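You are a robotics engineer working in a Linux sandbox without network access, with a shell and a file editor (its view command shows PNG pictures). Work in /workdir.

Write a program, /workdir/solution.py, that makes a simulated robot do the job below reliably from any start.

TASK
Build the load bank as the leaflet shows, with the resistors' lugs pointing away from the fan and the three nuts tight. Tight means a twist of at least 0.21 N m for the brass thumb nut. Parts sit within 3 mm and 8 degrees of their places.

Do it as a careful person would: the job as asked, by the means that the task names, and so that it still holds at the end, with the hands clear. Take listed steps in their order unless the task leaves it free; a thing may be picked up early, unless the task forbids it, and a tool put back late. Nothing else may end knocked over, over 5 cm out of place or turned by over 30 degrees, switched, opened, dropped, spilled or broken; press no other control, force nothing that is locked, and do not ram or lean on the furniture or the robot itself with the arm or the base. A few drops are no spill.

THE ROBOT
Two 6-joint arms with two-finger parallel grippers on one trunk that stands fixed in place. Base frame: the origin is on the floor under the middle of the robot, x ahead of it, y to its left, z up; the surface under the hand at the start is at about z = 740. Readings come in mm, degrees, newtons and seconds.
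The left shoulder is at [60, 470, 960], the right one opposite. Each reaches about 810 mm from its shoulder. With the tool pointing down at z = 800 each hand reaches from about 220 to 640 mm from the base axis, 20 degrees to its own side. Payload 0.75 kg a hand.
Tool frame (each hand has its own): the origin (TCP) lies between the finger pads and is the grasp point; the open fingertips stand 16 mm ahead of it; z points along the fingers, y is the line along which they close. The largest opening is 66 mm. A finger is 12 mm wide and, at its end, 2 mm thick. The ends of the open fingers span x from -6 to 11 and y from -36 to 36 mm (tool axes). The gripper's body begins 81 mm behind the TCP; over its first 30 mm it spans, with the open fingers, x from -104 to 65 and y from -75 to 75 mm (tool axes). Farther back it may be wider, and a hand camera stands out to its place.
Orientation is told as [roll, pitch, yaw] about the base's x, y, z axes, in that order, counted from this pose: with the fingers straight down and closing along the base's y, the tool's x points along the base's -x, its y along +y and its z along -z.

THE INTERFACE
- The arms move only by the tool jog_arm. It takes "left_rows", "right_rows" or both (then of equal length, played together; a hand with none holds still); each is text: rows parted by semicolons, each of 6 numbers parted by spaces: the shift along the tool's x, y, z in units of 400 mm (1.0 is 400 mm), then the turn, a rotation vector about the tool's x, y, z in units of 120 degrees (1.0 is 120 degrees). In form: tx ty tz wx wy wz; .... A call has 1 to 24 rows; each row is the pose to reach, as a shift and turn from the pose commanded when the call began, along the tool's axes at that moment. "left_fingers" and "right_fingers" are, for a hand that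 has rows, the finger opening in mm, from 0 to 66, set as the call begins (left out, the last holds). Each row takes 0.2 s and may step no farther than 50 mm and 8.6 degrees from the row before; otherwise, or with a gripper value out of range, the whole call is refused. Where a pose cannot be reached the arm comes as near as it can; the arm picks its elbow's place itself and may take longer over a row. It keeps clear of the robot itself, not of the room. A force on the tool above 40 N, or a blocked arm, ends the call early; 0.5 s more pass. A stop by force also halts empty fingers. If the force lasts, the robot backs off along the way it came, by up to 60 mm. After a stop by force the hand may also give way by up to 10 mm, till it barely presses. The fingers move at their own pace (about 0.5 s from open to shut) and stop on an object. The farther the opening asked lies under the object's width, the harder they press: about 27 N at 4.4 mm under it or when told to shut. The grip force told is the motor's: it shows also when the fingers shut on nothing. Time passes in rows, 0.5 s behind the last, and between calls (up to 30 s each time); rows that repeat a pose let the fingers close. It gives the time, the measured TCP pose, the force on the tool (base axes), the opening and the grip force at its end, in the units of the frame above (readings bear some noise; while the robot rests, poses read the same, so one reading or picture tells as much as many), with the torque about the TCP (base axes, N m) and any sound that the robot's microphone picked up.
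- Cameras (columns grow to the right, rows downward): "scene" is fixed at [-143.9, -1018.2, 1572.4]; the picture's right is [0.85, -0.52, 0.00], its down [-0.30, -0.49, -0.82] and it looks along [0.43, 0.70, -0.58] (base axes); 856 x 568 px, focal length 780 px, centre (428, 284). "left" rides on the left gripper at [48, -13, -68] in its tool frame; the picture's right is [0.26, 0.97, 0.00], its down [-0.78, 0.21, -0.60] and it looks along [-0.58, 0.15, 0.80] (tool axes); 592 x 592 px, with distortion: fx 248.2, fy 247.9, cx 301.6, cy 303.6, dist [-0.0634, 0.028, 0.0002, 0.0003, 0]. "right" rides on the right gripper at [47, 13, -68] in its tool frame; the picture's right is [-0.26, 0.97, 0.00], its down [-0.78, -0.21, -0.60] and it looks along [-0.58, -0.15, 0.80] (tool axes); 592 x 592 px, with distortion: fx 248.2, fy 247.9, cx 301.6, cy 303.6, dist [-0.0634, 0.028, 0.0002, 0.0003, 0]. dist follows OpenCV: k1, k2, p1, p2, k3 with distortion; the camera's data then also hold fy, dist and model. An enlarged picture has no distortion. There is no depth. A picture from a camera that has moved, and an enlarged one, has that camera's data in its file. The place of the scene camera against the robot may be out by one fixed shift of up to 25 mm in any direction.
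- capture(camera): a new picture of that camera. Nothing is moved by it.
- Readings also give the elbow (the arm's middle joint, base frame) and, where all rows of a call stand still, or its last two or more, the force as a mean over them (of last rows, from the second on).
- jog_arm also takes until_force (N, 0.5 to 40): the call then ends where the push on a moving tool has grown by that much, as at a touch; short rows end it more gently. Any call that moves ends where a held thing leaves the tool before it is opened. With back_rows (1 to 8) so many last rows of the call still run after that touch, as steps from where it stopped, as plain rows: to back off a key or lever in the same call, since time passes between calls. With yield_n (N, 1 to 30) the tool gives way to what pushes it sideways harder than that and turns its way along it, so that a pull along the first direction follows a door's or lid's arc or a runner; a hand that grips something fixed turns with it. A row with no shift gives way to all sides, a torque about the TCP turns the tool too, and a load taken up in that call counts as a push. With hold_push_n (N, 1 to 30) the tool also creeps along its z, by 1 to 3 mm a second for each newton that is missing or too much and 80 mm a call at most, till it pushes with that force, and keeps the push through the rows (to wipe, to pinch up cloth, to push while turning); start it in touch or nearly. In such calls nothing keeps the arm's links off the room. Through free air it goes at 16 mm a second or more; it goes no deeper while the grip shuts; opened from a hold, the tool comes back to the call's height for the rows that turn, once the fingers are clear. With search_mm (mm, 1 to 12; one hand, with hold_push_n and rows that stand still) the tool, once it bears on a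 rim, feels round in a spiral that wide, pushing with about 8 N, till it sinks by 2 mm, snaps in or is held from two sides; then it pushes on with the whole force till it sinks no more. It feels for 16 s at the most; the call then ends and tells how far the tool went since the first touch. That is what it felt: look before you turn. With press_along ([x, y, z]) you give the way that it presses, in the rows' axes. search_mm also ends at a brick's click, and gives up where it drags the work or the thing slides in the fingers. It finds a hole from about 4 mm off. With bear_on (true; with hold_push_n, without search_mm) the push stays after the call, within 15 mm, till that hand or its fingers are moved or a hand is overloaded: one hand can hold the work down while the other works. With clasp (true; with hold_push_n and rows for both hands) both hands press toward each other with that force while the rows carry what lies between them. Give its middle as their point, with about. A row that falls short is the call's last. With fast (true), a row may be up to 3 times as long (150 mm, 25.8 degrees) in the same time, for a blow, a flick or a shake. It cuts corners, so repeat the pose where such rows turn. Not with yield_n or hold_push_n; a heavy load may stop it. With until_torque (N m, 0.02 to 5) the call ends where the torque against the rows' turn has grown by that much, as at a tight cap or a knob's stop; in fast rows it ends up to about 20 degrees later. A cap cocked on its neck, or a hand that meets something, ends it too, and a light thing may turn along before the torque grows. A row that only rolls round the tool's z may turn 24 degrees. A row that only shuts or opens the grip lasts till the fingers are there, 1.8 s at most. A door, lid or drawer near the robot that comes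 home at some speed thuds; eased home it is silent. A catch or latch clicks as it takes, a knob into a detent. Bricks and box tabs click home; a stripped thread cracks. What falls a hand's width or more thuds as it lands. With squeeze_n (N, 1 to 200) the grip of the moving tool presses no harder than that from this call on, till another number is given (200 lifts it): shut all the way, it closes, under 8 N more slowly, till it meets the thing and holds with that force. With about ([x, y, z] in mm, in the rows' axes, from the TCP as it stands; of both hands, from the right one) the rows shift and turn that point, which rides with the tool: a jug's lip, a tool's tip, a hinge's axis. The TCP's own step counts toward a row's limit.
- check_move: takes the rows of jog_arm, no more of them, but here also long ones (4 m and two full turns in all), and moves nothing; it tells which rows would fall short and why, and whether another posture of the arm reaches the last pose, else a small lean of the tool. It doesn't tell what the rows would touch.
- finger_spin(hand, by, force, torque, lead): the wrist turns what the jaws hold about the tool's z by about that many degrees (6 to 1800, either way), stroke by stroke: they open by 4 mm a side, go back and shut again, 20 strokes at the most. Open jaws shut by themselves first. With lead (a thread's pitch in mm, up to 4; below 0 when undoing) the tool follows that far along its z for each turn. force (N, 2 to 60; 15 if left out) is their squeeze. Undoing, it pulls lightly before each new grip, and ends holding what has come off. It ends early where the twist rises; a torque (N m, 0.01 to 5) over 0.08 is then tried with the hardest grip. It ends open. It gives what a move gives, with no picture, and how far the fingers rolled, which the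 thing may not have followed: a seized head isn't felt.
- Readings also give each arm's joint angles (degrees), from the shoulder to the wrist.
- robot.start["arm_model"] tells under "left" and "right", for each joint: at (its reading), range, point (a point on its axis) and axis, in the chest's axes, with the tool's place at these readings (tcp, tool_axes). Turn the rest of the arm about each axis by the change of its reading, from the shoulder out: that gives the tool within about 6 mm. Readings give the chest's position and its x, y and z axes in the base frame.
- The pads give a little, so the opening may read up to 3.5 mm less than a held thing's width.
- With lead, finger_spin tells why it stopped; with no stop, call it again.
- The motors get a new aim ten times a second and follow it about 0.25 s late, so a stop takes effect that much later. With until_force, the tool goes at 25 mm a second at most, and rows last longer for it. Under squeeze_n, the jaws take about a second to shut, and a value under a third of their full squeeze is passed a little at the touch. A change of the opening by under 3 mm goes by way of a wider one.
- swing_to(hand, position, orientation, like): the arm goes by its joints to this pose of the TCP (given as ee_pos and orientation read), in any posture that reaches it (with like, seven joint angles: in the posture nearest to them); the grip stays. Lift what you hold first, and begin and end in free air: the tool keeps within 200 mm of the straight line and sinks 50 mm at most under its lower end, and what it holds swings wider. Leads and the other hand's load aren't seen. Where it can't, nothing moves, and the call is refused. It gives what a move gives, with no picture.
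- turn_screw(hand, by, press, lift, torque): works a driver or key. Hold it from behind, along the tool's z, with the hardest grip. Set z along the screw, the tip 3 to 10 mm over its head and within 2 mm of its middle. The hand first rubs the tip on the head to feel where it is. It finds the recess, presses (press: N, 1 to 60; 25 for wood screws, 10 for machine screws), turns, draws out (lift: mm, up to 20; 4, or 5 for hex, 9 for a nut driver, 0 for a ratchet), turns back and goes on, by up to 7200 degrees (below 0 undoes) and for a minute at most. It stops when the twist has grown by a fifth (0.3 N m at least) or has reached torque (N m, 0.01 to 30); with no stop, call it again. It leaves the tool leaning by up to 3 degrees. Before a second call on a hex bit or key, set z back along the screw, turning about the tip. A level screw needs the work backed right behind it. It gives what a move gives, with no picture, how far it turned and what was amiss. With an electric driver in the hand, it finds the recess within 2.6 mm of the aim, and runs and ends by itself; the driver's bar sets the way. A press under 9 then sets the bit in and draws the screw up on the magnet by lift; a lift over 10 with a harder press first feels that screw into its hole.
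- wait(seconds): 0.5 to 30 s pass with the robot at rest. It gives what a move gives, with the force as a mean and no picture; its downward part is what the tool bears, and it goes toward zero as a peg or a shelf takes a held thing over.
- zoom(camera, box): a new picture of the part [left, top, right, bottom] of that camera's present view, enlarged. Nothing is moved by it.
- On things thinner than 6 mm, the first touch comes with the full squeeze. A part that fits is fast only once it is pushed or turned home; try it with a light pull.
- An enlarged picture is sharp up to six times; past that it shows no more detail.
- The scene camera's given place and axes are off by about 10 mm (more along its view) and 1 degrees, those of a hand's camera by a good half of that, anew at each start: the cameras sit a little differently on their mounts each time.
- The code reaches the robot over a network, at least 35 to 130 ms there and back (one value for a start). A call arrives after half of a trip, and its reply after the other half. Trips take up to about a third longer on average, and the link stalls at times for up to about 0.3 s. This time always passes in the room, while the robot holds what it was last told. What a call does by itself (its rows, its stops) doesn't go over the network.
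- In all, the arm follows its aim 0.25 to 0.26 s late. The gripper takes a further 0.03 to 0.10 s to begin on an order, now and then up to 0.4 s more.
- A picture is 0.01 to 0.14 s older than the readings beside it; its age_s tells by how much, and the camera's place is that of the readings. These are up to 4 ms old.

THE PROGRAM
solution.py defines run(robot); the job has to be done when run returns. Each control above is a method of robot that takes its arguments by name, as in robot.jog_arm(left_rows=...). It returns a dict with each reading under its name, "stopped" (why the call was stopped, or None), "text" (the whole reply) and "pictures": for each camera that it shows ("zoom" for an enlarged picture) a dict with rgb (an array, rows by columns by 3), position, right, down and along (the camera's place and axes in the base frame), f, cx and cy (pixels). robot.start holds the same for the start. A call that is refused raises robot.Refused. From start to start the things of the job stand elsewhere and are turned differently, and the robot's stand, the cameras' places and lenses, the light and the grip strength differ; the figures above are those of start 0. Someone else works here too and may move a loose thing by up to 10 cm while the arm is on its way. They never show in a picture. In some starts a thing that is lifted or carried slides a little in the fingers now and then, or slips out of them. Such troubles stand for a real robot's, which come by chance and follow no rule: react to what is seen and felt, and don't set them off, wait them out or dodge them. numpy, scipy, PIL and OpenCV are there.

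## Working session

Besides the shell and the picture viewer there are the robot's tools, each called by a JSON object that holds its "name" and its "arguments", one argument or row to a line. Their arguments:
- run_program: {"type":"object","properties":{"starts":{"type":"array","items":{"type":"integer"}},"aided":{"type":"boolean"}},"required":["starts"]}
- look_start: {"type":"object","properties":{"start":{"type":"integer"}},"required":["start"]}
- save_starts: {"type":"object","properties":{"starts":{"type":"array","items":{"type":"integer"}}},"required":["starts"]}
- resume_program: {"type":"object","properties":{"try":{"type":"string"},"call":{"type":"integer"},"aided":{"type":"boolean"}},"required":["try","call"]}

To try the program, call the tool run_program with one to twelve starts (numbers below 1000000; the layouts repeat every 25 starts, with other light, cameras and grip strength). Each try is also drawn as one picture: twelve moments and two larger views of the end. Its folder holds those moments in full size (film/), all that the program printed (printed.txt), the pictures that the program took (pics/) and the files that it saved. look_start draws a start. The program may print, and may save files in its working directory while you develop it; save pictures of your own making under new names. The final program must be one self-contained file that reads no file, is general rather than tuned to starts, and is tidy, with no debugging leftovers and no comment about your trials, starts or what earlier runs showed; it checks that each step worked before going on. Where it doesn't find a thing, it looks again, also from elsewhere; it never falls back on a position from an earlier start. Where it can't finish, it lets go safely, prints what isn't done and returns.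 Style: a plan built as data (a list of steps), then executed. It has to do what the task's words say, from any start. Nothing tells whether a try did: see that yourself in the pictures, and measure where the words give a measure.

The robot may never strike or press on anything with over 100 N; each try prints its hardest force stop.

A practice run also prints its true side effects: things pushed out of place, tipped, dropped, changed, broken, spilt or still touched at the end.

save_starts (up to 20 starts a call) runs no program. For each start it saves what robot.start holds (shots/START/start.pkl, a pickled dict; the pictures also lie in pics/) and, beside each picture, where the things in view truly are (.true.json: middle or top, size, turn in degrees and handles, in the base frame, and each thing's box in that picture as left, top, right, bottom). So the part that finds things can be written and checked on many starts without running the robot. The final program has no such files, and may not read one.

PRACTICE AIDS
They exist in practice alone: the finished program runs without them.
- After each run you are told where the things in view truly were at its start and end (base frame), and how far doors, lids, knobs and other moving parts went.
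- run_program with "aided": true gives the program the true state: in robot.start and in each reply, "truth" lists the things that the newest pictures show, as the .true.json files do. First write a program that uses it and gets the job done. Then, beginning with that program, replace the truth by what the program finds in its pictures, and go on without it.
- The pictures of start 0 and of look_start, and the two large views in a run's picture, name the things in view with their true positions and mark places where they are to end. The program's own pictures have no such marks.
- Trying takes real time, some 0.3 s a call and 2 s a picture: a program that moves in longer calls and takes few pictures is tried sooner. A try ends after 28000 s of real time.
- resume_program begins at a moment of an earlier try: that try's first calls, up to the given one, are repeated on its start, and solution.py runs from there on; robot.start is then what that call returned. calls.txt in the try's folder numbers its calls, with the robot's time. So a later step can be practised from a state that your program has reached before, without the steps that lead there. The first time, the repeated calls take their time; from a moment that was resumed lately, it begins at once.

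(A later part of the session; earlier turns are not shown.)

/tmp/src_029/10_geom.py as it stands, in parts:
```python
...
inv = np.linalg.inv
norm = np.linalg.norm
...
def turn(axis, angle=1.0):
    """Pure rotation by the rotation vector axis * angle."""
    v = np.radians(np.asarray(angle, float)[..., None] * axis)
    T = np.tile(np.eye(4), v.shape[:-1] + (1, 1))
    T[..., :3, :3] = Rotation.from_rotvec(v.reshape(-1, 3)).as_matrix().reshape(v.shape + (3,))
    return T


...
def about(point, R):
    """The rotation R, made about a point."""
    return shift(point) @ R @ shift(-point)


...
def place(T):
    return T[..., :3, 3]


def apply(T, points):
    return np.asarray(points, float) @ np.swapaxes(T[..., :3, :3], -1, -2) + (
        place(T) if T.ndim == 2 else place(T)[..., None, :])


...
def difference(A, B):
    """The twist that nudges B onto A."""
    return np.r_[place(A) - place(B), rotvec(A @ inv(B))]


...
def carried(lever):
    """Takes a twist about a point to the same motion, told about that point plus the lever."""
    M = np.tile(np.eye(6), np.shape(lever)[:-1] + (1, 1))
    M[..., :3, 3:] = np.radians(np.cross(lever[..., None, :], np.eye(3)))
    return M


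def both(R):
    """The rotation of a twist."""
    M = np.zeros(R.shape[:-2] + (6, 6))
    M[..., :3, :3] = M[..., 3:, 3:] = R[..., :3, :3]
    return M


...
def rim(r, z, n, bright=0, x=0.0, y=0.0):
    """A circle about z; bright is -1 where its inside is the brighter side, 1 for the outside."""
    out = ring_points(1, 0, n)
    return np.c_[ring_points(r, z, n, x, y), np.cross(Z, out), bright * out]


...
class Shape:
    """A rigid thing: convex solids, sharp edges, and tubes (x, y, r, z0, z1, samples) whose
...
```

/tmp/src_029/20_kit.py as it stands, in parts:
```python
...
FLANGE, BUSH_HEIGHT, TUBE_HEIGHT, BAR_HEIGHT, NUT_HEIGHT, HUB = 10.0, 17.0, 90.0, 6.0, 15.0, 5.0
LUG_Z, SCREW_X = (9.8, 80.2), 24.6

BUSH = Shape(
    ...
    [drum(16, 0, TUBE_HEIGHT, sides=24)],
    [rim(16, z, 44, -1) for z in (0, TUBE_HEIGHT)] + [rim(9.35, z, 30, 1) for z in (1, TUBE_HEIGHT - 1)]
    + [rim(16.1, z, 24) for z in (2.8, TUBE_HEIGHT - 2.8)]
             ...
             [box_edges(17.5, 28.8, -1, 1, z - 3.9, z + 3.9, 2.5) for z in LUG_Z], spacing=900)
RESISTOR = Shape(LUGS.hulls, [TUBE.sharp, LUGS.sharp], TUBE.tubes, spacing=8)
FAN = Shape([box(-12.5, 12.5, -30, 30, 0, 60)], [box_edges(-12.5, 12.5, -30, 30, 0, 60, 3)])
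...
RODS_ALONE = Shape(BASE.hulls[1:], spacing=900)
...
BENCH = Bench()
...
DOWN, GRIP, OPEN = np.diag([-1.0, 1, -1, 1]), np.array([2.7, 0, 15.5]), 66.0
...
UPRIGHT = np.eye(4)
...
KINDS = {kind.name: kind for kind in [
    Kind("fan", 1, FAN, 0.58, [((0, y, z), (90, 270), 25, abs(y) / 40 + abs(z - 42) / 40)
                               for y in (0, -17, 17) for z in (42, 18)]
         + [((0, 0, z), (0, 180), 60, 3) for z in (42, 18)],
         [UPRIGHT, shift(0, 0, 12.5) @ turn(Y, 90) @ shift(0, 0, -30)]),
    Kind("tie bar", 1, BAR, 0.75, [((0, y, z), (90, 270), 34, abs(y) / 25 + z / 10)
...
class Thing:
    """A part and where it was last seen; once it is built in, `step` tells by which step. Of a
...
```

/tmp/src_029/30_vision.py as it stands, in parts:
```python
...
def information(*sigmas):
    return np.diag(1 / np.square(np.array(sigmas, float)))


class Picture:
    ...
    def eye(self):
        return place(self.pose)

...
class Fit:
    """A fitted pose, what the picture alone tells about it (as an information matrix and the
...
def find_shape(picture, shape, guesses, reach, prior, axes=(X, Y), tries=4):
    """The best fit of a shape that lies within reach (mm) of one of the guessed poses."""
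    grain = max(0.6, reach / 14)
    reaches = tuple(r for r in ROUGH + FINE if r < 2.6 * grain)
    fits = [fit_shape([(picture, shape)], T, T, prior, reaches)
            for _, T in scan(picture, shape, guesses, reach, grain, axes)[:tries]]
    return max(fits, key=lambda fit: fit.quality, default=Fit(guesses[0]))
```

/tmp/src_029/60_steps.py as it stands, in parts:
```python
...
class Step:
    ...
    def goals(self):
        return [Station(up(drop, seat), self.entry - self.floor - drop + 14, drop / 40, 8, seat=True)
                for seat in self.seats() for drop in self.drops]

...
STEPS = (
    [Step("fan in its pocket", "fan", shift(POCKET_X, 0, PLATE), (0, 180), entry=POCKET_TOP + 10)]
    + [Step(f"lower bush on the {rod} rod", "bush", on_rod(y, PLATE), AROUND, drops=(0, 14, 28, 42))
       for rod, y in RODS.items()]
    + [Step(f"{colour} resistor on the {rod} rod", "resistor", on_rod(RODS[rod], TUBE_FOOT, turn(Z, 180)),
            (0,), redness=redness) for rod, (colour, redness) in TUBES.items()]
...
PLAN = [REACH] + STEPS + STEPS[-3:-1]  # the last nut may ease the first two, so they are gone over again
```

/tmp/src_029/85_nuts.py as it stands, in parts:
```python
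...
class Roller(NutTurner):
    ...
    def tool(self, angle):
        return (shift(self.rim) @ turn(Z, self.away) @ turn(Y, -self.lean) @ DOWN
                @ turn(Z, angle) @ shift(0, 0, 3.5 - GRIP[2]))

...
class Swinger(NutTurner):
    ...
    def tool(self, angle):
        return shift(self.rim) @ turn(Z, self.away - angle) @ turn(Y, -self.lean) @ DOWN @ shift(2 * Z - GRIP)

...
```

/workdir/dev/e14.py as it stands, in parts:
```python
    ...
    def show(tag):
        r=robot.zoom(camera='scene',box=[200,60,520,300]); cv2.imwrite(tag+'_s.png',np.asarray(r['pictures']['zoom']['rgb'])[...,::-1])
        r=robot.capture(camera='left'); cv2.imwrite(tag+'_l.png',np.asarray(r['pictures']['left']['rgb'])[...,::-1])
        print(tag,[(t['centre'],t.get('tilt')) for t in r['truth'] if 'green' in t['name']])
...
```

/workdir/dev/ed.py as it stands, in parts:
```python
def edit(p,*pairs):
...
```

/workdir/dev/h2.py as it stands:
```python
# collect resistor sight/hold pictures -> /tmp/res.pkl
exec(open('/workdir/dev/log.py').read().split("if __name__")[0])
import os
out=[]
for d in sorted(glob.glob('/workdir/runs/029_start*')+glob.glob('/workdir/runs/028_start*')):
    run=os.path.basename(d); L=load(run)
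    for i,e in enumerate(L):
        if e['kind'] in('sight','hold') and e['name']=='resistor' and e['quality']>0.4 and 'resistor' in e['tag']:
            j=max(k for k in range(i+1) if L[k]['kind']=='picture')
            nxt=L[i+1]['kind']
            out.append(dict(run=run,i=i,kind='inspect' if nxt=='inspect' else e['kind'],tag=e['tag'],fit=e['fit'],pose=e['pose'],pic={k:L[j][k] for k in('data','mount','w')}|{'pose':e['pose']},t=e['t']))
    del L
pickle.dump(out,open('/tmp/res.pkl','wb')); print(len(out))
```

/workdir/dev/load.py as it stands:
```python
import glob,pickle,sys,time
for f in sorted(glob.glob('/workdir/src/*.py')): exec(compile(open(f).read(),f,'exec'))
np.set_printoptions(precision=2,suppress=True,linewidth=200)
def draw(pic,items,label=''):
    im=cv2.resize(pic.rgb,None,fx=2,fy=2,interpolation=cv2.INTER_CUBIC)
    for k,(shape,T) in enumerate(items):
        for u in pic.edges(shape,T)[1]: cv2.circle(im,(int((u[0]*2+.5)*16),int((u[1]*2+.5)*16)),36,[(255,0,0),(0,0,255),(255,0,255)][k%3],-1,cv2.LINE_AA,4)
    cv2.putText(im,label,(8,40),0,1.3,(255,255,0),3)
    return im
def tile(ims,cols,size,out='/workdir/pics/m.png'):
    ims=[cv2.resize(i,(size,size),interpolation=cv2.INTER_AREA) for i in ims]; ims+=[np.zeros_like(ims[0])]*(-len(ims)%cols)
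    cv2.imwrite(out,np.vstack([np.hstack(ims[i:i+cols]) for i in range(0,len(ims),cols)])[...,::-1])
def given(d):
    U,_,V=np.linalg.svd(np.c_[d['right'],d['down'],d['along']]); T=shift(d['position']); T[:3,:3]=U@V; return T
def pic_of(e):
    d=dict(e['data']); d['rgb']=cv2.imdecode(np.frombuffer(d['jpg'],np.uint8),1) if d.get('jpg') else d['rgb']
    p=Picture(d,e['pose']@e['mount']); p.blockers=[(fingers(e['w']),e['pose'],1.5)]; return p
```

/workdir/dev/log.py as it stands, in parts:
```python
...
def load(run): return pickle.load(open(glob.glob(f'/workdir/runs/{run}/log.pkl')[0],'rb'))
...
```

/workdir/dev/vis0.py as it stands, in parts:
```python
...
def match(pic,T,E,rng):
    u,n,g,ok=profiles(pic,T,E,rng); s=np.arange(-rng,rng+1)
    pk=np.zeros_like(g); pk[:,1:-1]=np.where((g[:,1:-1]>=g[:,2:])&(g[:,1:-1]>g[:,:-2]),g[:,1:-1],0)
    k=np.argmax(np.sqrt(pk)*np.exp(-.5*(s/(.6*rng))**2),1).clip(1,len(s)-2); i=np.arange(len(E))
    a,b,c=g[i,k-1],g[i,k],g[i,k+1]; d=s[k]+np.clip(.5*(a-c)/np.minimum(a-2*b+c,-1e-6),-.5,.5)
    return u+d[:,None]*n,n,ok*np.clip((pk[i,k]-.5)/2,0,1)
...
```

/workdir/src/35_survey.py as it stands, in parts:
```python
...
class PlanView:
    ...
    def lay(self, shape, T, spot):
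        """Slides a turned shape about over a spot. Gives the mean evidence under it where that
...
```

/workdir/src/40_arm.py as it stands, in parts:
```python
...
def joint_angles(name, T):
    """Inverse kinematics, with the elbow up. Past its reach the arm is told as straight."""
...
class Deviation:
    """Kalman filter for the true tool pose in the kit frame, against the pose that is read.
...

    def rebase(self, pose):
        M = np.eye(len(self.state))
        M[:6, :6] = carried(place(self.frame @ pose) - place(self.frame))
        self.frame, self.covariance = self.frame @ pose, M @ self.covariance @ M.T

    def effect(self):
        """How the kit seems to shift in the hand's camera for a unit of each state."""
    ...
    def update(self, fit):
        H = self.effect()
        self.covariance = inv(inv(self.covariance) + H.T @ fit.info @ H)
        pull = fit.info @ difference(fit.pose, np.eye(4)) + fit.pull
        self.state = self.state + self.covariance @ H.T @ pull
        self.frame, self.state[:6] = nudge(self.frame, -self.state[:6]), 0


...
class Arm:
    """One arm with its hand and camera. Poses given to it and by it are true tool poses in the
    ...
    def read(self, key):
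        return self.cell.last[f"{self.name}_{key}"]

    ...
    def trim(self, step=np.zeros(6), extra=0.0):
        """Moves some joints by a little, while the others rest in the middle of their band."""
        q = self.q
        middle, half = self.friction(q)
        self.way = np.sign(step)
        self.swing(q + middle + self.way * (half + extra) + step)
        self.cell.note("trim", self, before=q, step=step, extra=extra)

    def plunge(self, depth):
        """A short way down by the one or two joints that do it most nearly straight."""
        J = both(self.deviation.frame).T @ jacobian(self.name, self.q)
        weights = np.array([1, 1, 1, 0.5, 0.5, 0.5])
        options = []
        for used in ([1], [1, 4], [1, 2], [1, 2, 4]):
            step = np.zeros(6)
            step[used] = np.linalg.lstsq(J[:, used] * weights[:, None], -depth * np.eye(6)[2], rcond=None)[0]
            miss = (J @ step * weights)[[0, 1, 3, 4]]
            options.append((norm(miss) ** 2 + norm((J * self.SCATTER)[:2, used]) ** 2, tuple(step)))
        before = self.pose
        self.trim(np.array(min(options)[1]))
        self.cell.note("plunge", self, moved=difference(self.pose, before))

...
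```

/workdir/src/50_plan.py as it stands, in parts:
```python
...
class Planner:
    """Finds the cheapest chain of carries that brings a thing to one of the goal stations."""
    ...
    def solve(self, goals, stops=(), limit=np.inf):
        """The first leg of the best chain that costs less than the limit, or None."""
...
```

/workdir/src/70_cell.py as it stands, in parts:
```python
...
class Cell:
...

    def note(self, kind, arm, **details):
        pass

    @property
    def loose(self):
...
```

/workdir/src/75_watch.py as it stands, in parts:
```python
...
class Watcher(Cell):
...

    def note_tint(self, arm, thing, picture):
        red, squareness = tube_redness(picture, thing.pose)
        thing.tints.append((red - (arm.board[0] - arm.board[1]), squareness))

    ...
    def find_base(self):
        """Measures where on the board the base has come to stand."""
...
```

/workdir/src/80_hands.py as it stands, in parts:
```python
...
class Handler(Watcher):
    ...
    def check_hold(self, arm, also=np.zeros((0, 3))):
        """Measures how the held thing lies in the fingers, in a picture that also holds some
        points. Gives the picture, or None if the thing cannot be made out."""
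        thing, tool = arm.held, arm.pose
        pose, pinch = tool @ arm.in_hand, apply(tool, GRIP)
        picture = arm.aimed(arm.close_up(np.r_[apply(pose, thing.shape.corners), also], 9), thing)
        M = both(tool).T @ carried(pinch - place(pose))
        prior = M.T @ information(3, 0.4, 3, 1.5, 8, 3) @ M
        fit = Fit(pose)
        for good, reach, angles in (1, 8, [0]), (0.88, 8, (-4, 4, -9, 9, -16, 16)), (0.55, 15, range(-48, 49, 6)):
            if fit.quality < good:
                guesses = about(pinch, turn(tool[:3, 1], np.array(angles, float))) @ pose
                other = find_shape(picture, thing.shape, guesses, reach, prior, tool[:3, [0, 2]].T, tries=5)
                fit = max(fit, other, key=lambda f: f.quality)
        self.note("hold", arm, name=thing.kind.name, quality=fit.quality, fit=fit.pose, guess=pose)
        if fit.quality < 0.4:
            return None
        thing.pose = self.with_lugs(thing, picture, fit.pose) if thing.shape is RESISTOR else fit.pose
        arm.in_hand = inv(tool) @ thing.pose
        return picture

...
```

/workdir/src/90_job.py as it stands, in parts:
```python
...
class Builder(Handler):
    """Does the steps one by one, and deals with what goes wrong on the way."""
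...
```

```bash
cd /workdir; python3 - <<'E'
exec(open('/workdir/dev/ed.py').read())
edit('20_kit.py',
("LUG_Z, SCREW_X = (9.8, 80.2), 24.6\n", '''LUG_Z, SCREW_X, BORE = (9.8, 80.2), 24.6, 9.35


class Pipe(Shape):
    """A shape with the bore of a resistor, through which the rim at its far end may show."""

    def edges(self, eye):
        far, near = sorted((1, TUBE_HEIGHT - 1), reverse=bool(eye[2] < TUBE_HEIGHT / 2))
        ring = rim(BORE, far, 48)
        at_mouth = ring[:, :2] + (eye[:2] - ring[:, :2]) * (near - far) / (eye[2] - far)
        return np.r_[super().edges(eye), ring[norm(at_mouth, axis=1) < BORE - 0.6]]

'''),
("[rim(9.35, z, 30, 1)","[rim(BORE, z, 30, 1)"),
("RESISTOR = Shape(","RESISTOR = Pipe("))
E
sed -i "s/fit=e\['fit'\],pose/fit=e['fit'],guess=e['guess'],pose/" dev/h2.py; python3 dev/h2.py
cat > dev/h8.py <<'E'
exec(open('/workdir/dev/log.py').read().split("if __name__")[0])
D=pickle.load(open('/tmp/res.pkl','rb'))
groups=[]; last=None
for r in D:
    if r['kind']=='hold' and last is not None and last['kind']=='hold' and last['run']==r['run']: groups[-1].append(r)
    elif r['kind']=='hold': groups.append([r])
    last=r
ANG=eval(sys.argv[1])
def hold(p,tool,pose):
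    pinch=apply(tool,GRIP)
    M = both(tool).T @ carried(pinch - place(pose)); prior = M.T @ information(3, 0.4, 3, 1.5, 8, 3) @ M
    fit=Fit(pose)
    for good, reach, angles in (1, 8, [0]), (0.88, 8, ANG), (0.55, 15, range(-48, 49, 6)):
        if fit.quality < good:
            guesses = about(pinch, turn(tool[:3, 1], np.array(angles, float))) @ pose
            other = find_shape(p, RESISTOR, guesses, reach, prior, tool[:3, [0, 2]].T, tries=5)
            fit = max(fit, other, key=lambda f: f.quality)
    return fit
ims=[]
for g in groups:
    r=g[0]; H0=inv(r['pose'])@r['guess']; eye=apply(inv(H0),place(r['pic']['mount']))
    off=norm(eye[:2])
    old=[(inv(r['pose'])@r['fit']) for r in g]
    foot=lambda H: (apply(H,(0,0,0))-apply(H0,(0,0,0)))[:2]
    spread=np.ptp([foot(H)[0] for H in old])
    if off>float(sys.argv[2]) and spread<4: continue
    print(r['run'][-2:],r['i'],'eye off %.0f'%off,'\n old',' '.join('%.1f/%.1f'%tuple(foot(H)) for H in old))
    if off>40: continue
    H=H0; out=[]
    for r in g:
        p=pic_of(r['pic']); p.blockers.append((RODS_ALONE,UPRIGHT,0.7)); f=hold(p,r['pose'],r['pose']@H); H=inv(r['pose'])@f.pose; out.append('%.1f/%.1f(%d)'%(*foot(H),100*f.quality))
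        if r['run'][-2:]=='73' and r['i'] in(551,557,585,599,657,681,687,714): ims.append(draw(p,[(RESISTOR,f.pose)],str(r['i'])))
    print(' new',' '.join(out))
if ims: tile(ims,4,450)
E
time python3 dev/h8.py "(-2,2,-4,4,-6.5,6.5,-9,9,-12,12,-16,16)" 30
```

```text
645
38 463 eye off 22 
 old -0.2/-0.5 -0.0/-0.7 0.1/-0.6 0.4/-0.1 -5.1/-1.2
 new -0.7/-0.0(67) -0.6/0.4(67) 0.3/0.2(71) 0.3/0.2(71) -5.4/0.0(65)
38 556 eye off 34 
 old 0.5/-0.3 0.5/-0.2 0.7/-0.2 0.6/-0.2 -13.4/-0.0
 new 0.5/-0.2(65) 0.7/-0.2(65) 0.7/-0.2(68) 0.6/-0.2(70) -0.3/0.4(59)
43 411 eye off 24 
 old 0.0/0.4 0.3/0.9 0.4/1.0 0.5/1.0 0.3/0.8
 new 0.1/0.5(78) 0.3/0.9(69) 0.3/0.9(70) 0.3/0.9(70) 0.3/0.8(68)
43 471 eye off 9 
 old 15.3/-0.5 15.5/-0.5 1.1/0.5 0.8/-0.3 0.8/-0.3 0.8/-0.3 -3.6/0.2
 new 1.2/-1.0(69) 1.4/-1.0(64) 0.5/-0.6(64) 0.2/-0.8(69) 0.2/-0.9(66) 0.0/-0.4(71) -2.1/-0.1(67)
48 533 eye off 12 
 old 1.6/1.0 3.3/2.7 1.9/3.3 3.3/4.2 1.7/4.6 1.8/5.8 1.4/6.1 1.8/6.5 1.2/6.4 0.1/6.2 -1.2/5.9
 new -0.4/-0.6(73) -0.4/-0.6(68) -0.3/-0.5(73) -0.5/-0.5(68) -0.4/-0.5(68) -0.6/-0.5(65) -0.4/-0.5(70) -0.4/-0.5(68) -2.3/0.1(74) -3.4/0.4(71) -4.2/0.5(71)
48 662 eye off 13 
 old 6.1/2.3 5.1/3.3 3.6/4.7 3.5/4.8 3.6/4.8 3.4/4.9 2.7/4.6
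 new 1.4/1.0(72) 1.2/1.1(64) 1.5/0.9(73) 1.4/0.9(72) 1.4/0.8(72) 1.5/0.8(73) 0.3/1.6(71)
48 796 eye off 17 
 old 0.3/-0.6 0.3/-0.8 0.3/-0.7 0.3/-0.7 0.2/-0.3
 new 2.4/-0.2(70) -0.4/1.1(65) 1.4/0.9(66) -0.4/1.0(65) 1.3/0.6(69)
51 423 eye off 29 
 old 1.2/0.3 1.6/0.7 1.7/0.7 1.7/0.7 0.9/0.9
 new 1.5/0.4(75) 1.6/0.7(68) 1.7/0.8(70) 1.7/0.7(68) -0.6/1.0(61)
52 358 eye off 27 
 old -2.2/0.2 -2.3/0.4 -2.3/0.4 -2.3/0.4 -2.4/0.3
 new -2.2/0.1(59) -2.3/0.4(67) -2.4/-0.2(63) -2.4/0.2(64) -2.5/0.2(57)
52 505 eye off 27 
 old 0.6/0.6 0.6/0.7 0.8/0.6 0.7/0.9 0.6/0.9
 new 0.6/0.6(64) 0.6/0.7(66) 0.4/0.8(72) 0.4/0.9(68) 0.3/1.2(66)
54 424 eye off 17 
 old 0.3/-0.7 -0.9/1.2
 new 0.1/1.1(69) 1.7/1.2(64)
54 584 eye off 24 
 old 0.4/-1.3 0.1/-1.3 0.0/-1.3 0.0/-1.2 11.6/-0.9
 new 0.4/-1.3(66) 0.0/-1.3(73) 0.0/-1.2(70) 0.1/-1.2(70) 7.6/-1.6(67)
56 436 eye off 26 
 old 0.5/-0.1 0.4/0.1 0.3/0.1 0.3/0.3 0.5/-0.2
 new 0.5/-0.1(72) 0.5/0.2(72) 0.2/0.3(68) 2.4/-0.3(64) 0.5/-0.2(66)
57 530 eye off 11 
 old 2.6/0.4 3.4/1.1 3.4/1.4 3.5/1.7 8.7/2.4
 new 0.8/-1.3(67) 0.8/-1.4(68) 0.9/-1.4(66) 0.8/-1.3(65) 1.1/-0.9(64)
61 499 eye off 15 
 old 0.5/0.4 0.3/0.5 0.2/0.7 0.1/0.8 0.0/0.7
 new -0.7/0.2(76) -0.8/0.2(69) -0.6/0.2(73) -0.7/0.2(71) 0.1/0.6(69)
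44 392 eye off 20 
 old -5.4/0.7 -4.5/1.8 0.6/2.4 0.1/3.3 0.1/3.2 -0.1/3.0 -0.4/3.5
 new 2.4/-1.3(71) 2.1/-1.2(73) 2.1/-1.2(75) 2.2/-1.1(72) 2.2/-1.1(73) 2.2/-1.1(71) 2.1/-1.3(71)
47 418 eye off 14 
 old 5.0/-0.6 0.8/-0.8 11.5/-1.5 12.0/-1.9
 new 0.5/0.0(70) 0.6/-0.0(72) 0.6/-0.0(73) 0.6/-0.0(72)
47 536 eye off 16 
 old 0.8/-0.6 7.0/-1.6 6.4/-1.8 4.7/-0.7 3.9/-0.2
 new -0.6/1.2(67) -0.1/1.6(64) 0.0/1.6(65) 0.7/1.2(68) 2.9/0.6(66)
59 471 eye off 13 
 old 1.6/1.2 2.6/1.2 3.2/0.8 2.7/1.2 -1.8/1.5
 new 0.9/1.3(59) 5.8/0.8(56) 0.6/1.2(55) 0.6/1.2(59) -1.0/1.4(68)
59 592 eye off 26 
 old -0.7/-0.4 -0.5/-0.5 -0.6/-0.3 -0.6/-0.3 -1.4/-0.1
 new 1.0/0.5(61) -0.7/-0.3(62) -0.6/-0.3(65) -0.7/-0.3(62) -0.9/-0.2(63)
73 551 eye off 9 
 old 12.7/-1.3 0.9/-0.2 3.2/0.9 1.2/2.2 1.2/2.2 1.2/2.6 1.6/4.7 1.7/5.5 2.0/6.9
 new 0.2/-1.1(74) 0.2/-1.0(60) 0.1/-1.2(71) -0.1/-1.3(68) 0.0/-1.3(74) -0.0/-1.3(70) -1.2/-0.7(73) -3.7/-0.3(71) -3.3/0.1(71)
73 657 eye off 9 
 old 7.1/0.5 11.8/1.0 7.9/2.3 7.8/2.6 15.5/2.6 7.1/3.4 7.6/4.1 7.7/4.9 1.8/4.8 3.6/5.1 2.1/5.4
 new 3.8/-0.6(59) 4.2/-0.5(71) 4.3/-0.5(64) 4.1/-0.7(63) 4.3/-0.5(67) 4.0/-0.7(50) 3.9/-0.7(67) 4.0/-0.6(74) 1.2/0.5(74) 0.8/0.7(67) -0.3/0.8(75)
73 777 eye off 10 
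 old 4.6/1.1 6.4/3.0 5.0/4.7 4.1/6.0 3.7/5.7 4.9/6.4 2.4/7.3 2.6/7.7 2.8/7.7
 new 1.4/0.4(72) 1.3/0.4(67) 1.7/0.4(74) 1.6/0.3(70) 1.6/0.3(74) 1.6/0.3(74) -1.0/0.6(77) -1.2/0.1(76) -2.2/0.3(73)
73 883 eye off 10 
 old -0.1/0.5 -0.2/0.5 -0.1/0.5 -0.1/0.4 -3.1/0.9
 new -0.1/0.3(75) -0.2/0.3(76) -0.2/0.3(78) -0.2/0.3(78) -0.3/0.6(72)
78 511 eye off 21 
 old -0.4/0.1 -1.0/0.3
 new -0.4/0.1(69) -1.0/0.3(63)
81 498 eye off 16 
 old 1.2/-1.8 2.0/-2.4 2.2/-2.5 2.1/-2.5 0.7/-2.1
 new 0.1/0.5(67) 0.1/0.5(65) 0.1/0.4(69) 0.2/0.5(70) 2.3/-0.2(66)
real	0m28.610s
user	0m28.379s
sys	0m0.615s
```

```bash
cd /workdir; python3 - <<'E'
exec(open('/workdir/dev/ed.py').read())
edit('80_hands.py',
('''        fit = Fit(pose)
        for good, reach, angles in (1, 8, [0]), (0.88, 8, (-4, 4, -9, 9, -16, 16)), (0.55, 15, range(-48, 49, 6)):
''','''        fit, tilts = Fit(pose), np.outer((2, 4, 6.5, 9, 12, 16) if thing.shape is RESISTOR else (4, 9, 16), (-1, 1))
        for good, reach, angles in (1, 8, [0]), (0.88, 8, tilts.ravel()), (0.55, 15, range(-48, 49, 6)):
'''),
("                fit = max(fit, other, key=lambda f: f.quality)\n        self.note(\"hold\"",
 "                fit = other if other.quality > fit.quality + 0.02 else fit\n        self.note(\"hold\""))
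E
sed -i 's/fit = max(fit, other, key=lambda f: f.quality)/fit = other if other.quality > fit.quality + 0.02 else fit/' dev/h8.py; python3 dev/h8.py "(-2,2,-4,4,-6.5,6.5,-9,9,-12,12,-16,16)" 30 | grep -v old | paste - - | cut -c1-200
```

```text
38 463 eye off 22 	 new -0.7/-0.0(67) -0.6/0.4(67) 0.3/0.2(71) 0.3/0.2(71) 0.4/0.2(63)
38 556 eye off 34 	 new 0.5/-0.2(65) 0.7/-0.2(65) 0.7/-0.2(68) 0.6/-0.2(70) -0.3/0.4(59)
43 411 eye off 24 	 new 0.1/0.5(78) 0.3/0.9(69) 0.3/0.9(70) 0.3/0.9(70) 0.3/0.8(68)
43 471 eye off 9 	 new 1.2/-1.0(69) 1.4/-1.0(64) 0.5/-0.6(64) 0.2/-0.8(69) 0.2/-0.9(66) 0.0/-0.4(71) 0.4/-1.1(65)
48 533 eye off 12 	 new -0.4/-0.6(73) -0.4/-0.6(68) -0.3/-0.5(72) -0.5/-0.5(66) -0.4/-0.5(68) -0.6/-0.5(65) -0.4/-0.5(70) -0.4/-0.5(68) -2.3/0.1(74) -3.4/0.4(71) -4.2/0.5(71)
48 662 eye off 13 	 new 1.4/1.0(72) 1.2/1.1(64) 1.5/0.9(73) 1.4/0.9(72) 1.4/0.8(72) 1.5/0.8(73) 0.8/1.3(68)
48 796 eye off 17 	 new -0.1/1.2(69) -0.3/1.3(73) -0.3/1.0(67) -0.4/1.0(66) 1.3/0.6(68)
51 423 eye off 29 	 new 1.1/0.3(74) 1.6/0.7(69) 1.7/0.8(70) 1.7/0.8(67) 0.9/0.9(59)
52 358 eye off 27 	 new -2.2/0.1(59) -2.3/0.4(67) -2.3/0.4(63) -2.3/0.3(68) -2.5/0.2(57)
52 505 eye off 27 	 new 0.6/0.6(64) 0.6/0.7(66) 0.4/0.8(72) 0.4/0.9(68) 0.3/1.2(66)
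54 424 eye off 17 	 new 0.1/1.1(69) 1.7/1.2(64)
54 584 eye off 24 	 new 0.4/-1.3(66) 0.0/-1.3(73) 0.0/-1.2(70) 0.1/-1.2(70) 7.6/-1.6(67)
56 436 eye off 26 	 new 0.5/-0.0(72) 0.3/0.5(70) -0.1/1.3(64) 0.0/1.3(66) 0.0/1.0(65)
57 530 eye off 11 	 new 0.8/-1.3(66) 0.8/-1.4(67) 0.9/-1.4(66) 0.9/-1.3(64) 1.1/-0.9(63)
61 499 eye off 15 	 new -0.7/0.2(76) -0.8/0.2(69) -0.6/0.2(73) -0.7/0.2(71) 0.1/0.6(69)
44 392 eye off 20 	 new 2.4/-1.3(71) 2.1/-1.2(73) 2.1/-1.2(75) 2.2/-1.1(72) 2.2/-1.1(73) 2.2/-1.1(71) 2.1/-1.3(71)
47 418 eye off 14 	 new 0.5/0.0(69) 0.6/-0.0(72) 0.6/-0.0(73) 0.6/-0.0(72)
47 536 eye off 16 	 new -0.6/1.2(67) -0.1/1.6(64) 0.0/1.6(65) 0.7/1.2(68) 1.3/1.1(64)
59 471 eye off 13 	 new 0.9/1.3(59) 0.9/1.3(56) 1.1/1.3(57) 1.1/1.3(59) -2.3/1.2(63)
59 592 eye off 26 	 new 1.0/0.5(61) -0.7/-0.3(62) -0.6/-0.3(65) -0.7/-0.3(62) -0.9/-0.2(63)
73 551 eye off 9 	 new 0.2/-1.1(74) 0.2/-1.0(60) 0.1/-1.2(71) -0.1/-1.3(68) 0.0/-1.3(74) -0.0/-1.3(70) -1.1/-0.9(73) -3.7/-0.3(71) -3.3/0.2(72)
73 657 eye off 9 	 new 3.8/-0.6(59) 4.2/-0.5(71) 4.3/-0.5(64) 4.1/-0.7(63) 4.3/-0.5(67) 4.0/-0.7(50) 3.9/-0.7(67) 4.0/-0.6(75) 1.2/0.5(74) 0.8/0.7(67) -0.3/0.8(75)
73 777 eye off 10 	 new 1.4/0.4(72) 1.3/0.4(67) 1.7/0.4(74) 1.6/0.3(70) 1.6/0.3(74) 1.6/0.3(74) -1.0/0.6(77) -1.2/0.1(76) -2.2/0.3(72)
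73 883 eye off 10 	 new -0.1/0.3(75) -0.2/0.3(76) -0.2/0.3(78) -0.2/0.3(78) -0.3/0.6(72)
78 511 eye off 21 	 new -0.4/0.1(69) -1.0/0.3(63)
81 498 eye off 16 	 new 0.1/0.5(67) 0.1/0.5(65) 0.1/0.4(69) 0.2/0.5(70) -0.1/0.6(65)
```

View /workdir/pics/m.png

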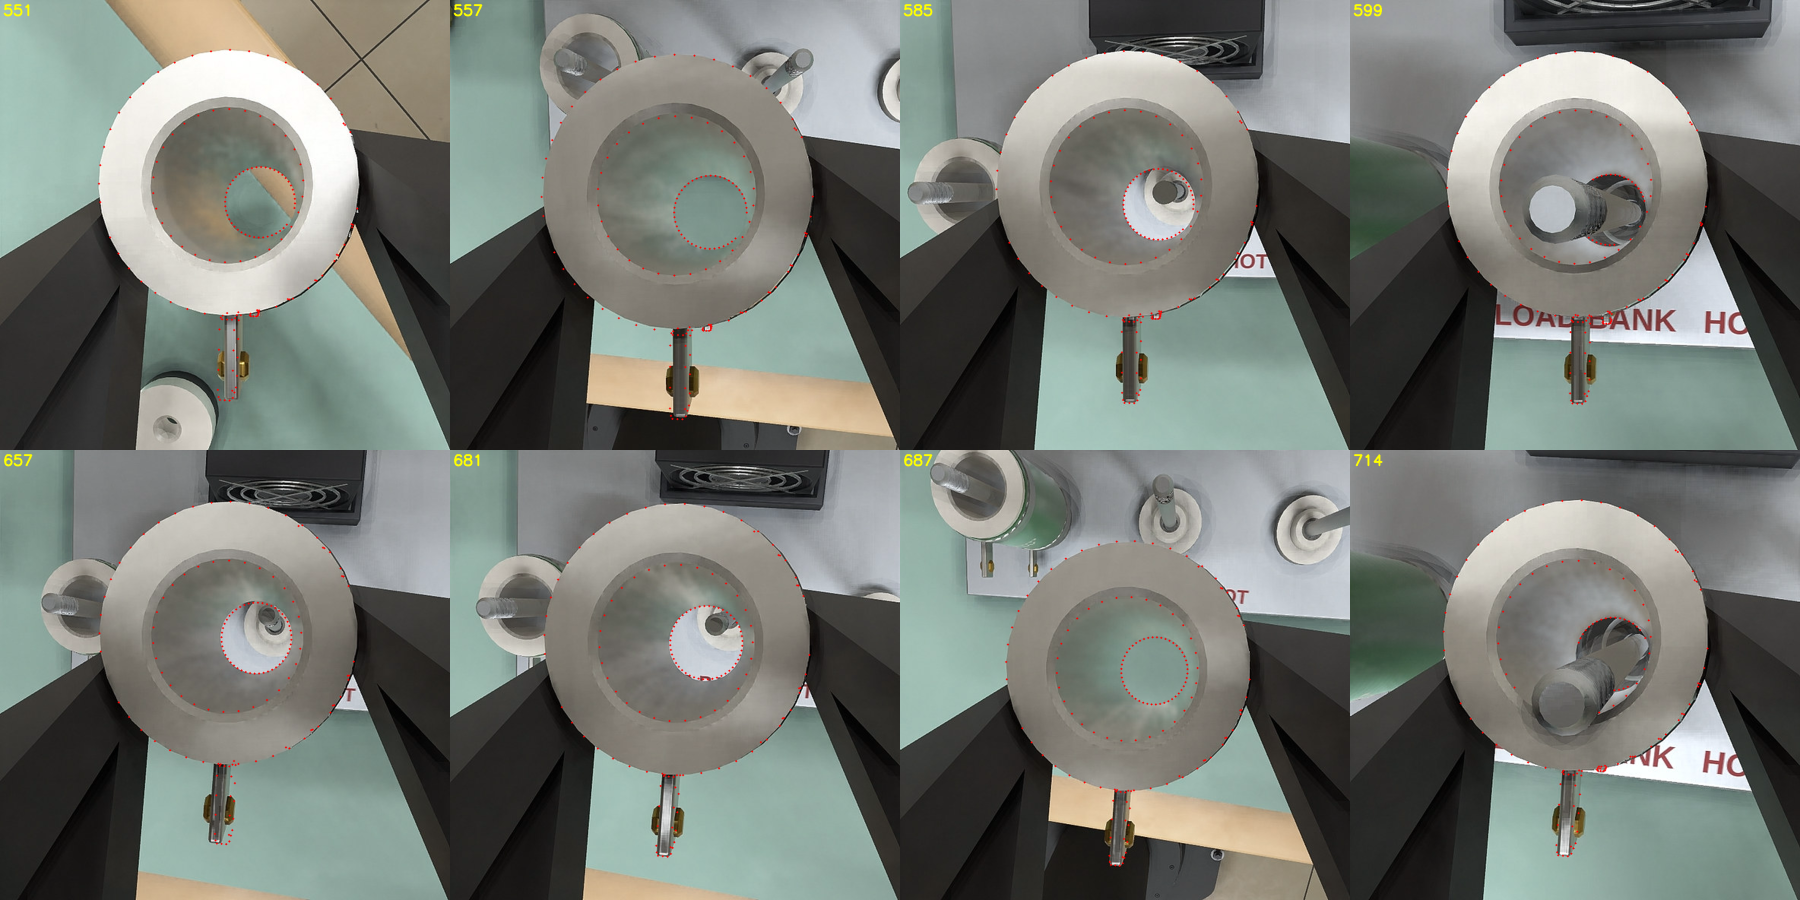

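```bash
cd /workdir; cat > dev/h9.py <<'E'
exec(open('/workdir/dev/log.py').read().split("if __name__")[0])
import os
for d in sorted(sum((glob.glob('/workdir/runs/%s_start*'%r) for r in sys.argv[1:]),[])):
    L=load(os.path.basename(d)); idx=[i for i,e in enumerate(L) if e['kind']=='step']+[len(L)]
    for a,b in zip(idx,idx[1:]):
        S=L[a:b]; c=lambda k,f=lambda e:True: sum(e['kind']==k and f(e) for e in S)
        seat=c('leg',lambda e:e['seat']); dur=S[-1]['t']-S[0]['t']
        code=''.join({'leg':'L','shut':'s','lined up':'u','blocked':'b','led in':'i','inspect':'?','event':'!','wrong way up':'W','nut done':'N','base':'B'}.get(e['kind'],'') if not(e['kind']=='leg' and not e['seat']) else 'l' for e in S)
        if seat>1 or c('lined up')>2 or c('event') or c('leg')>3 or c('nut done')>1 or c('inspect')>3 or c('leg')>c('shut')+1: print(d[-2:],S[0]['title'][:26].ljust(26),'t%d +%d'%(S[0]['t'],dur),code[:70])
E
python3 dev/h9.py 028 029
```

```text
43 upper bush on the right ro t610 +102 Ls!lsLsui?
43 nut tight on the middle ro t1134 +453 Ls!Lsui?N
46 green resistor on the left t257 +126 Lsui???Lsui?
48 brown resistor on the midd t455 +162 Lsuuui??Lsuui?
48 nut tight on the left rod  t888 +424 Lsuuuui?N
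52 green resistor on the left t274 +65 Lsui????
52 upper bush on the left rod t445 +101 LsLsui?
54 nut tight on the right rod t1049 +179 LLsui?N
56 upper bush on the right ro t624 +191 lsls!lslsLsui?
56 nut tight on the right rod t1389 +247 lsLsu!?N
57 lower bush on the middle r t159 +127 lsLsLsui?
57 nut tight on the middle ro t1076 +195 Ls!Lsui?N
58 fan in its pocket          t67 +320 lsLs!
60 nut tight on the right rod t1422 +61 Ls!???
61 lower bush on the left rod t110 +103 LLLLsui?
61 lower bush on the right ro t259 +145 lsLlsLsubi?
40 lower bush on the right ro t221 +101 lsLLsui?
42 upper bush on the right ro t561 +298 LsWlsLsLsLsLsLsui?
42 nut tight on the right rod t1270 +200 Ls!Lsui?N
44 brown resistor on the midd t387 +64 LLLsui??
47 green resistor on the left t329 +89 LsuLLsui?
47 nut tight on the right rod t1514 +289 LLllLlLlLllllLLL
73 brown resistor on the midd t457 +303 Lsuui??Lsuuui???Lsuui??Lsui??
75 tie bar over the rods      t606 +748 lsLs!???
81 lower bush on the middle r t157 +93 lsLLsui?
```

```bash
cd /workdir; for a in "028_start61 110 180" "029_start44 387 430" "029_start47 329 400" "028_start48 888 1010" "028_start52 445 500" "029_start81 190 225"; do echo "== $a"; set -- $a; python3 dev/log.py $1 "leg,sight,spot,shut,hold,lined up,led in,blocked" $2 $3 | cut -c1-110 | head -24; done
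```

```text
== 028_start61 110 180
## fan in its pocket
138 110 r sight q0.94 0.1 -0.2 -0.1 -0.6 0.2 -0.2
## lower bush on the left rod
141 110 r leg bush c0.8 [-205.   -2.   -1.][ 4. 30.] seat
147 116 r sight q0.91 1.8 -2.4 1.5 -0.1 -0.2 -0.1
149 116 r spot [-201.5    0. ] bush [-203.   -5.   -1.] tilt 26
151 116 r spot [-181.5   65. ]
153 116 r spot [-229.  145.]
154 116 r leg bush c0.8 [-203.   -5.   -1.][ 4. 30.] seat
160 124 r sight q0.88 0.9 -0.1 1.3 0.0 -0.4 0.0
162 124 r spot [-201.5    0. ]
164 124 r spot [-181.5   65. ]
166 124 r spot [-229.   142.5]
172 137 r spot [-204.    -2.5] bush [-203.   -4.   -1.] tilt 26
173 137 r leg bush c0.8 [-203.   -4.   -1.][ 4. 30.] seat
179 147 r sight q0.88 0.1 -0.8 1.0 -0.1 -0.5 -0.1
181 147 r spot [-201.5    0. ]
183 147 r spot [-181.5   65. ]
185 147 r spot [-229.   142.5]
191 159 r spot [-204.    -2.5] bush [-203.   -4.   -1.] tilt 26
192 159 r leg bush c0.8 [-203.   -4.   -1.][ 4. 30.] seat
198 169 r sight q0.88 0.2 -0.7 1.0 -0.2 -0.6 -0.2
200 169 r spot [-181.5   65. ]
202 169 r spot [-229.   142.5]
== 029_start44 387 430
## green resistor on the left rod
466 388 l sight q0.69 1.4 -0.4 1.8 -0.2 -0.1 2.5
## brown resistor on the middle rod
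469 388 r leg resistor c1.9 [-180. -251.    0.][38. 37.] seat
481 398 r sight q0.75 -1.1 -0.2 1.3 0.2 -0.1 -121.3
482 398 r leg resistor c1.2 [-181. -251.    2.][37. 38.] seat
492 404 r sight q0.80 1.0 0.8 -0.2 -0.1 -0.3 122.2
493 404 r leg resistor c1.9 [-180. -250.    1.][38. 37.] seat
503 410 r sight q0.74 -0.6 -1.1 0.1 -0.4 0.1 -2.1
510 418 r shut w30.6 f25.0
513 420 r hold q0.76 -0.2 0.4 0.5 -0.4 -0.0 0.0
519 428 r hold q0.75 -0.0 0.1 -0.2 -0.4 -0.1 -0.6
== 029_start47 329 400
## lower bush on the right rod
393 330 r sight q0.89 -0.2 -0.2 -0.8 -0.0 -0.1 0.0
## green resistor on the left rod
396 330 l leg resistor c2.3 [-17. 324.   1.][37. 37.] seat
404 339 l sight q0.94 -0.2 -0.4 0.2 -0.3 0.2 0.0
410 342 l sight q0.85 0.8 -1.8 0.4 -0.6 0.7 -1.3
415 348 l shut w30.5 f33.0
418 350 l hold q0.77 5.0 -0.6 4.3 0.3 4.5 0.2
424 356 l hold q0.75 -4.3 -0.2 -3.0 1.0 -3.5 -1.2
428 359 l lined up -0.2 -0.3 -1.3 0.3 0.2 0.3 F[-10.  14.  -3.]
430 359 l hold q0.78 10.8 -0.7 6.3 0.7 8.2 -0.1
436 363 l hold q0.77 0.5 -0.4 0.4 0.4 0.4 -0.3
444 372 l leg resistor c1.0 [-150.  -40.    0.][38. 38.] seat
454 379 l sight q0.73 -11.2 10.3 1.1 0.2 -0.2 -0.7
455 379 l leg resistor c1.0 [-161.  -30.    1.][37. 38.] seat
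465 384 l sight q0.74 -0.4 -0.0 -0.2 -0.0 0.2 0.6
470 392 l shut w30.6 f32.8
473 394 l hold q0.77 -0.5 0.1 0.9 0.1 -0.3 -0.2
479 398 l hold q0.82 0.2 0.0 -0.1 0.2 0.1 0.4
== 028_start48 888 1010
## tie bar over the rods
1061 889 l sight q0.98 0.4 -0.1 -2.9 -0.1 -0.4 0.1
## nut tight on the left rod
1064 889 l leg nut c0.8 [-138.  261.    0.][30. 30.] seat
1074 896 l sight q0.73 1.0 -1.4 1.6 -1.1 0.2 0.1
1078 901 l shut w26.5 f31.3
1081 903 l hold q0.75 0.2 0.0 0.3 -0.2 1.3 -0.5
1087 911 l hold q0.73 -0.6 0.2 -0.3 -0.3 -2.4 -0.6
1093 916 l lined up 0.1 0.3 -0.5 0.1 -0.0 0.0 F[-7.  4. -4.]
1095 916 l hold q0.72 1.2 -0.4 0.3 0.7 4.8 1.9
1101 918 l hold q0.73 -0.4 -0.0 -0.2 0.0 -1.7 0.1
1117 930 l lined up 0.5 -0.3 -0.6 0.4 0.0 -0.1 F[-11.   9.   0.]
1119 930 l hold q0.73 1.0 0.0 0.7 0.2 4.8 0.3
1125 932 l hold q0.75 -1.4 0.0 -1.1 -0.3 -6.9 -0.5
1140 945 l lined up -0.2 -0.1 1.7 0.3 0.2 -0.4 F[-0. -0. -2.]
1142 945 l hold q0.74 1.4 0.0 1.2 0.2 7.1 0.3
1148 947 l hold q0.75 -0.8 -0.1 -0.7 0.0 -4.2 0.0
1155 952 l lined up 0.4 -0.4 0.1 -0.1 0.0 0.1 F[ 6. -6. -1.]
1157 952 l hold q0.72 0.9 0.1 0.6 0.1 4.1 -0.1
1161 953 l hold q0.73 -0.9 -0.1 -0.5 0.1 -4.0 0.1
1162 953 l led in beside=0.16 depth=4.84 turned=0.24
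1168 957 l sight q0.71 0.2 0.4 -2.7 0.5 -0.1 0.0
1175 962 l sight q0.80 0.1 -0.5 -1.8 0.1 0.5 0.0
1179 966 l sight q0.89 -0.5 0.5 -0.7 0.1 0.4 0.0
== 028_start52 445 500
## black resistor on the right rod
547 445 r sight q0.71 -1.1 -0.3 0.3 -0.0 -0.6 2.0
## upper bush on the left rod
550 445 r leg bush c2.7 [-126. -300.   17.][45. 45.] seat
560 452 r sight q0.99 0.8 -0.2 2.9 0.1 0.1 0.0
572 463 r shut w27.9 f32.8
575 465 r hold q0.99 -0.5 -0.1 0.3 -0.0 -0.1 0.0
581 477 r hold q0.99 -0.1 0.0 -0.0 0.0 -0.1 0.1
587 491 r hold q0.95 -0.1 -0.0 0.1 -0.1 0.3 -0.2
593 498 r leg bush c2.7 [ -46. -265.   17.][37. 38.] seat
== 029_start81 190 225
## lower bush on the middle rod
240 203 r sight q0.07 -0.8 0.5 6.8 -1.5 -0.9 -0.1
246 206 r spot [-109.   70.] bush [-114.   67.    0.] tilt 0
247 206 r leg bush c1.1 [-114.   67.    0.][8. 8.] seat
257 215 r sight q0.91 0.5 -0.1 0.8 0.1 0.2 0.0
262 221 r shut w28.2 f33.2
265 223 r hold q0.91 0.8 -0.1 -0.2 0.1 0.5 -0.0
```

```bash
cd /workdir; python3 - <<'E'
exec(open('/workdir/dev/ed.py').read())
edit('40_arm.py',
("    def rebase(self, pose):\n        M =", '    def rebase(self, pose):\n        """Moves the kit\'s frame to a pose, and is as unsure of it as that move is long."""\n        M ='),
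("M @ self.covariance @ M.T\n", "M @ self.covariance @ M.T\n        self.covariance[:6, :6] += np.diag(np.square(difference(pose, UPRIGHT)))\n"))
E
cat dev/g9.py | head -30; cat > dev/h10.py <<'E'
exec(open('/workdir/dev/log.py').read().split("if __name__")[0])
import os
class C: active=None
for d in sorted(glob.glob('/workdir/runs/02[89]_start*')):
    st=pickle.load(open(d+'/state_99.pkl','rb')) if os.path.exists(d+'/state_99.pkl') else pickle.load(open(d+'/state_00.pkl','rb'))
    arms=[]
    for n in('right','left'):
        a=Arm.__new__(Arm); a.name=n; a.cell=C; a.side=1 if n=='left' else -1; a.camera_y=-14*a.side; a.deviation=Deviation(n,np.eye(4)); a.deviation.__dict__.update(st['arms'][n]['dev']); arms.append(a)
    l=Planner(arms,[],Thing(STEPS[0].kind,STEPS[0].seat)).solve(STEPS[0].goals())
    print(d[-2:],'L%d'%(int(d[-2:])%25),l and round(float(l.cost),1),end=' | ')
E
python3 dev/h10.py
```

```text
exec(open('/workdir/dev/replay.py').read())
run='028_start56'; m=Mock(run); L=m.L
c=Builder.__new__(Builder); c.last=m.last; c.arms=[m.arms['right'],m.arms['left']]; c.active=None; c.failures=[]; c.in_reach={}
S=pickle.load(open(f'runs/{run}/state_03.pkl','rb'))
for a in c.arms: a.deviation.__dict__.update(S['arms'][a.name]['dev'])
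c.things=[]
for k,p,s,lugs,tints in S['things']: t=Thing(KINDS[k],p); t.step=None if s is None else STEPS[s]; t.lugs,t.tints=lugs,tints; c.things.append(t)
c.study_resistors=lambda:None
for step in STEPS[3:14]:
    for n in range(5):
        t=time.time(); leg,goals=c.early_leg(step),None
        if leg is None: leg,goals=c.choose(step)
        print(step.title[:26],'%.0fs'%(time.time()-t),leg.arm.name,leg.thing.kind.name,round(float(leg.cost),1),place(leg.thing.pose).round(),place(leg.station.pose).round())
        leg.thing.pose=leg.station.pose
        if leg.station.seat: leg.thing.pose=step.seat; leg.thing.step=step; break
38 L13 3.3 | 43 L18 4.1 | 46 L21 3.3 | 48 L23 None | 51 L1 2.6 | 52 L2 3.5 | 54 L4 1.1 | 56 L6 1.5 | 57 L7 3.3 | 58 L8 1.1 | 60 L10 4.8 | 61 L11 1.4 | 40 L15 3.4 | 42 L17 1.1 | 44 L19 4.5 | 45 L20 1.1 | 47 L22 3.3 | 59 L9 1.6 | 62 L12 1.1 | 73 L23 None | 75 L0 1.1 | 78 L3 2.1 | 81 L6 1.5 | 83 L8 1.1 | 
```

```bash
cd /workdir; cat build.sh; cat > dev/final.py <<'E'
# builds the tidy program: src without the note calls. final.py OUT
import glob,re,sys,ast
s=''.join(open(f).read() for f in sorted(glob.glob('/workdir/src/*.py')))
s=s.replace("    def note(self, kind, arm, **details):\n        pass\n\n","")
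s=''.join(l for l in s.splitlines(True) if not re.match(r'\s*self(\.cell)?\.note\(',l))
s=s.replace("        before = self.pose\n        self.trim(np.array(min(options)[1]))\n","        self.trim(np.array(min(options)[1]))\n")
tree=ast.parse(s); assert 'note(' not in s.replace('note_tint(','')
for f in ast.walk(tree):
    if isinstance(f,ast.FunctionDef):
        st={n.id for n in ast.walk(f) if isinstance(n,ast.Name) and isinstance(n.ctx,ast.Store)}|{a.arg for a in f.args.args}
        ld={n.id for n in ast.walk(f) if isinstance(n,ast.Name) and isinstance(n.ctx,ast.Load)}
        if st-ld-{'_','self'}: print('unused in',f.name,st-ld-{'_','self'})
names=[n.name for n in ast.walk(tree) if isinstance(n,(ast.FunctionDef,ast.ClassDef))]+[t.id for n in tree.body if isinstance(n,ast.Assign) for x in n.targets for t in ast.walk(x) if isinstance(t,ast.Name)]
print('used once:',[n for n in names if len(re.findall(r'\b'+n+r'\b',s))<2 and not n.startswith('__')])
print('long:',[i+1 for i,l in enumerate(s.splitlines()) if len(l)>120],'lines',s.count('\n'))
open(sys.argv[1],'w').write(s)
E
python3 dev/final.py /tmp/final.py; python3 -c "exec(open('/tmp/final.py').read()); print(len(PLAN))"; sed -n 1,30p src/10_geom.py
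python3 - <<'E'
# the changed functions on logged data
exec(open('/workdir/dev/log.py').read().split("if __name__")[0])
L=load('029_start73'); st=pickle.load(open('/workdir/runs/029_start73/state_05.pkl','rb'))
c=Builder.__new__(Builder); c.things=[]; c.slid=False; c.active=None; c.last={}
for k,p,s,lugs,tints in st['things']: t=Thing(KINDS[k],p); t.step=None if s is None else STEPS[s]; c.things.append(t)
BENCH.lay(st['bench'])
class A(Arm):
    pose=None; width=30; q=np.zeros(6)
    def close_up(s,*a): return s.pic
c.arms=[]
for n in('right','left'):
    a=A.__new__(A); a.name=n; a.cell=c; a.deviation=Deviation(n,np.eye(4)); a.deviation.__dict__.update(st['arms'][n]['dev']); a.held=None; c.arms.append(a)
a=c.arms[0]; e=L[551]; a.pose=e['pose']; a.mount=e['mount']; a.pic=pic_of(L[550]); a.width=e['w']; a.held=Thing(KINDS['resistor'],e['guess']); a.in_hand=inv(a.pose)@e['guess']
t=time.time(); print(c.check_hold(a) is not None,difference(a.held.pose,e['guess']),a.held.lugs,time.time()-t)
a.held=None
j=[i for i,e in enumerate(L) if e['kind']=='base'][0]; e=L[j]; a=c.arms[e['h']=='left']; a.pose=e['pose']; a.mount=e['mount']; a.width=e['w']; a.q=joint_angles(a.name,e['reading'])
k=max(i for i in range(j) if L[i]['kind']=='picture'); a.picture=lambda: pic_of(L[k]); c.look_at=lambda *x: a; BENCH.lay(e['bench']); c.things=[]; c.slid=True
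c.note=lambda k,a,**d: print(k,d.get('quality'),d.get('count'),difference(d['fit'],UPRIGHT))
c.find_base(); print(c.slid,difference(BENCH.pose,UPRIGHT),difference(e['fit'],UPRIGHT))
E
```

```text
#!/bin/bash
# build.sh [extra files]: src/*.py + extras -> solution.py
cd /workdir; cat src/*.py "$@" > solution.py && python3 -c "import ast;ast.parse(open('solution.py').read())" && wc -l solution.py
unused in lead_in {'turned', 'above'}
unused in pace {'twists'}
unused in runs_free {'twist'}
used once: ['run']
long: [] lines 2635
17
import functools
import itertools

import cv2
import numpy as np
from scipy.spatial import ConvexHull
from scipy.spatial.transform import Rotation

# ======================================================================================
# Geometry. Millimetres and degrees; a pose is a 4 x 4 matrix, and most helpers also take
# stacks of them.
# ======================================================================================

X, Y, Z = np.eye(3)
inv = np.linalg.inv
norm = np.linalg.norm


def dot(a, b):
    return np.einsum("...i,...i", a, b)


def unit(v):
    v = np.asarray(v, float)
    return v / np.maximum(norm(v, axis=-1, keepdims=True), 1e-12)


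def shift(*p):
    """Pure translation, by three numbers or by (a stack of) vectors."""
    p = np.asarray(p[0] if len(p) == 1 else p, float)
True [ -6.45 -12.51   1.02  -4.63   7.26  53.71] False 0.33686351776123047
register 0.9033291990203516 50.58643514513969 [ 0.01  0.11  0.06 -0.01 -0.   -0.01]
base 0.8794093529829817 234.80229724645613 [1.23 1.92 0.11 0.01 0.03 4.17]
False [31.04  5.74  0.    0.    0.   -4.17] [1.22 1.91 0.11 0.01 0.03 4.19]
```

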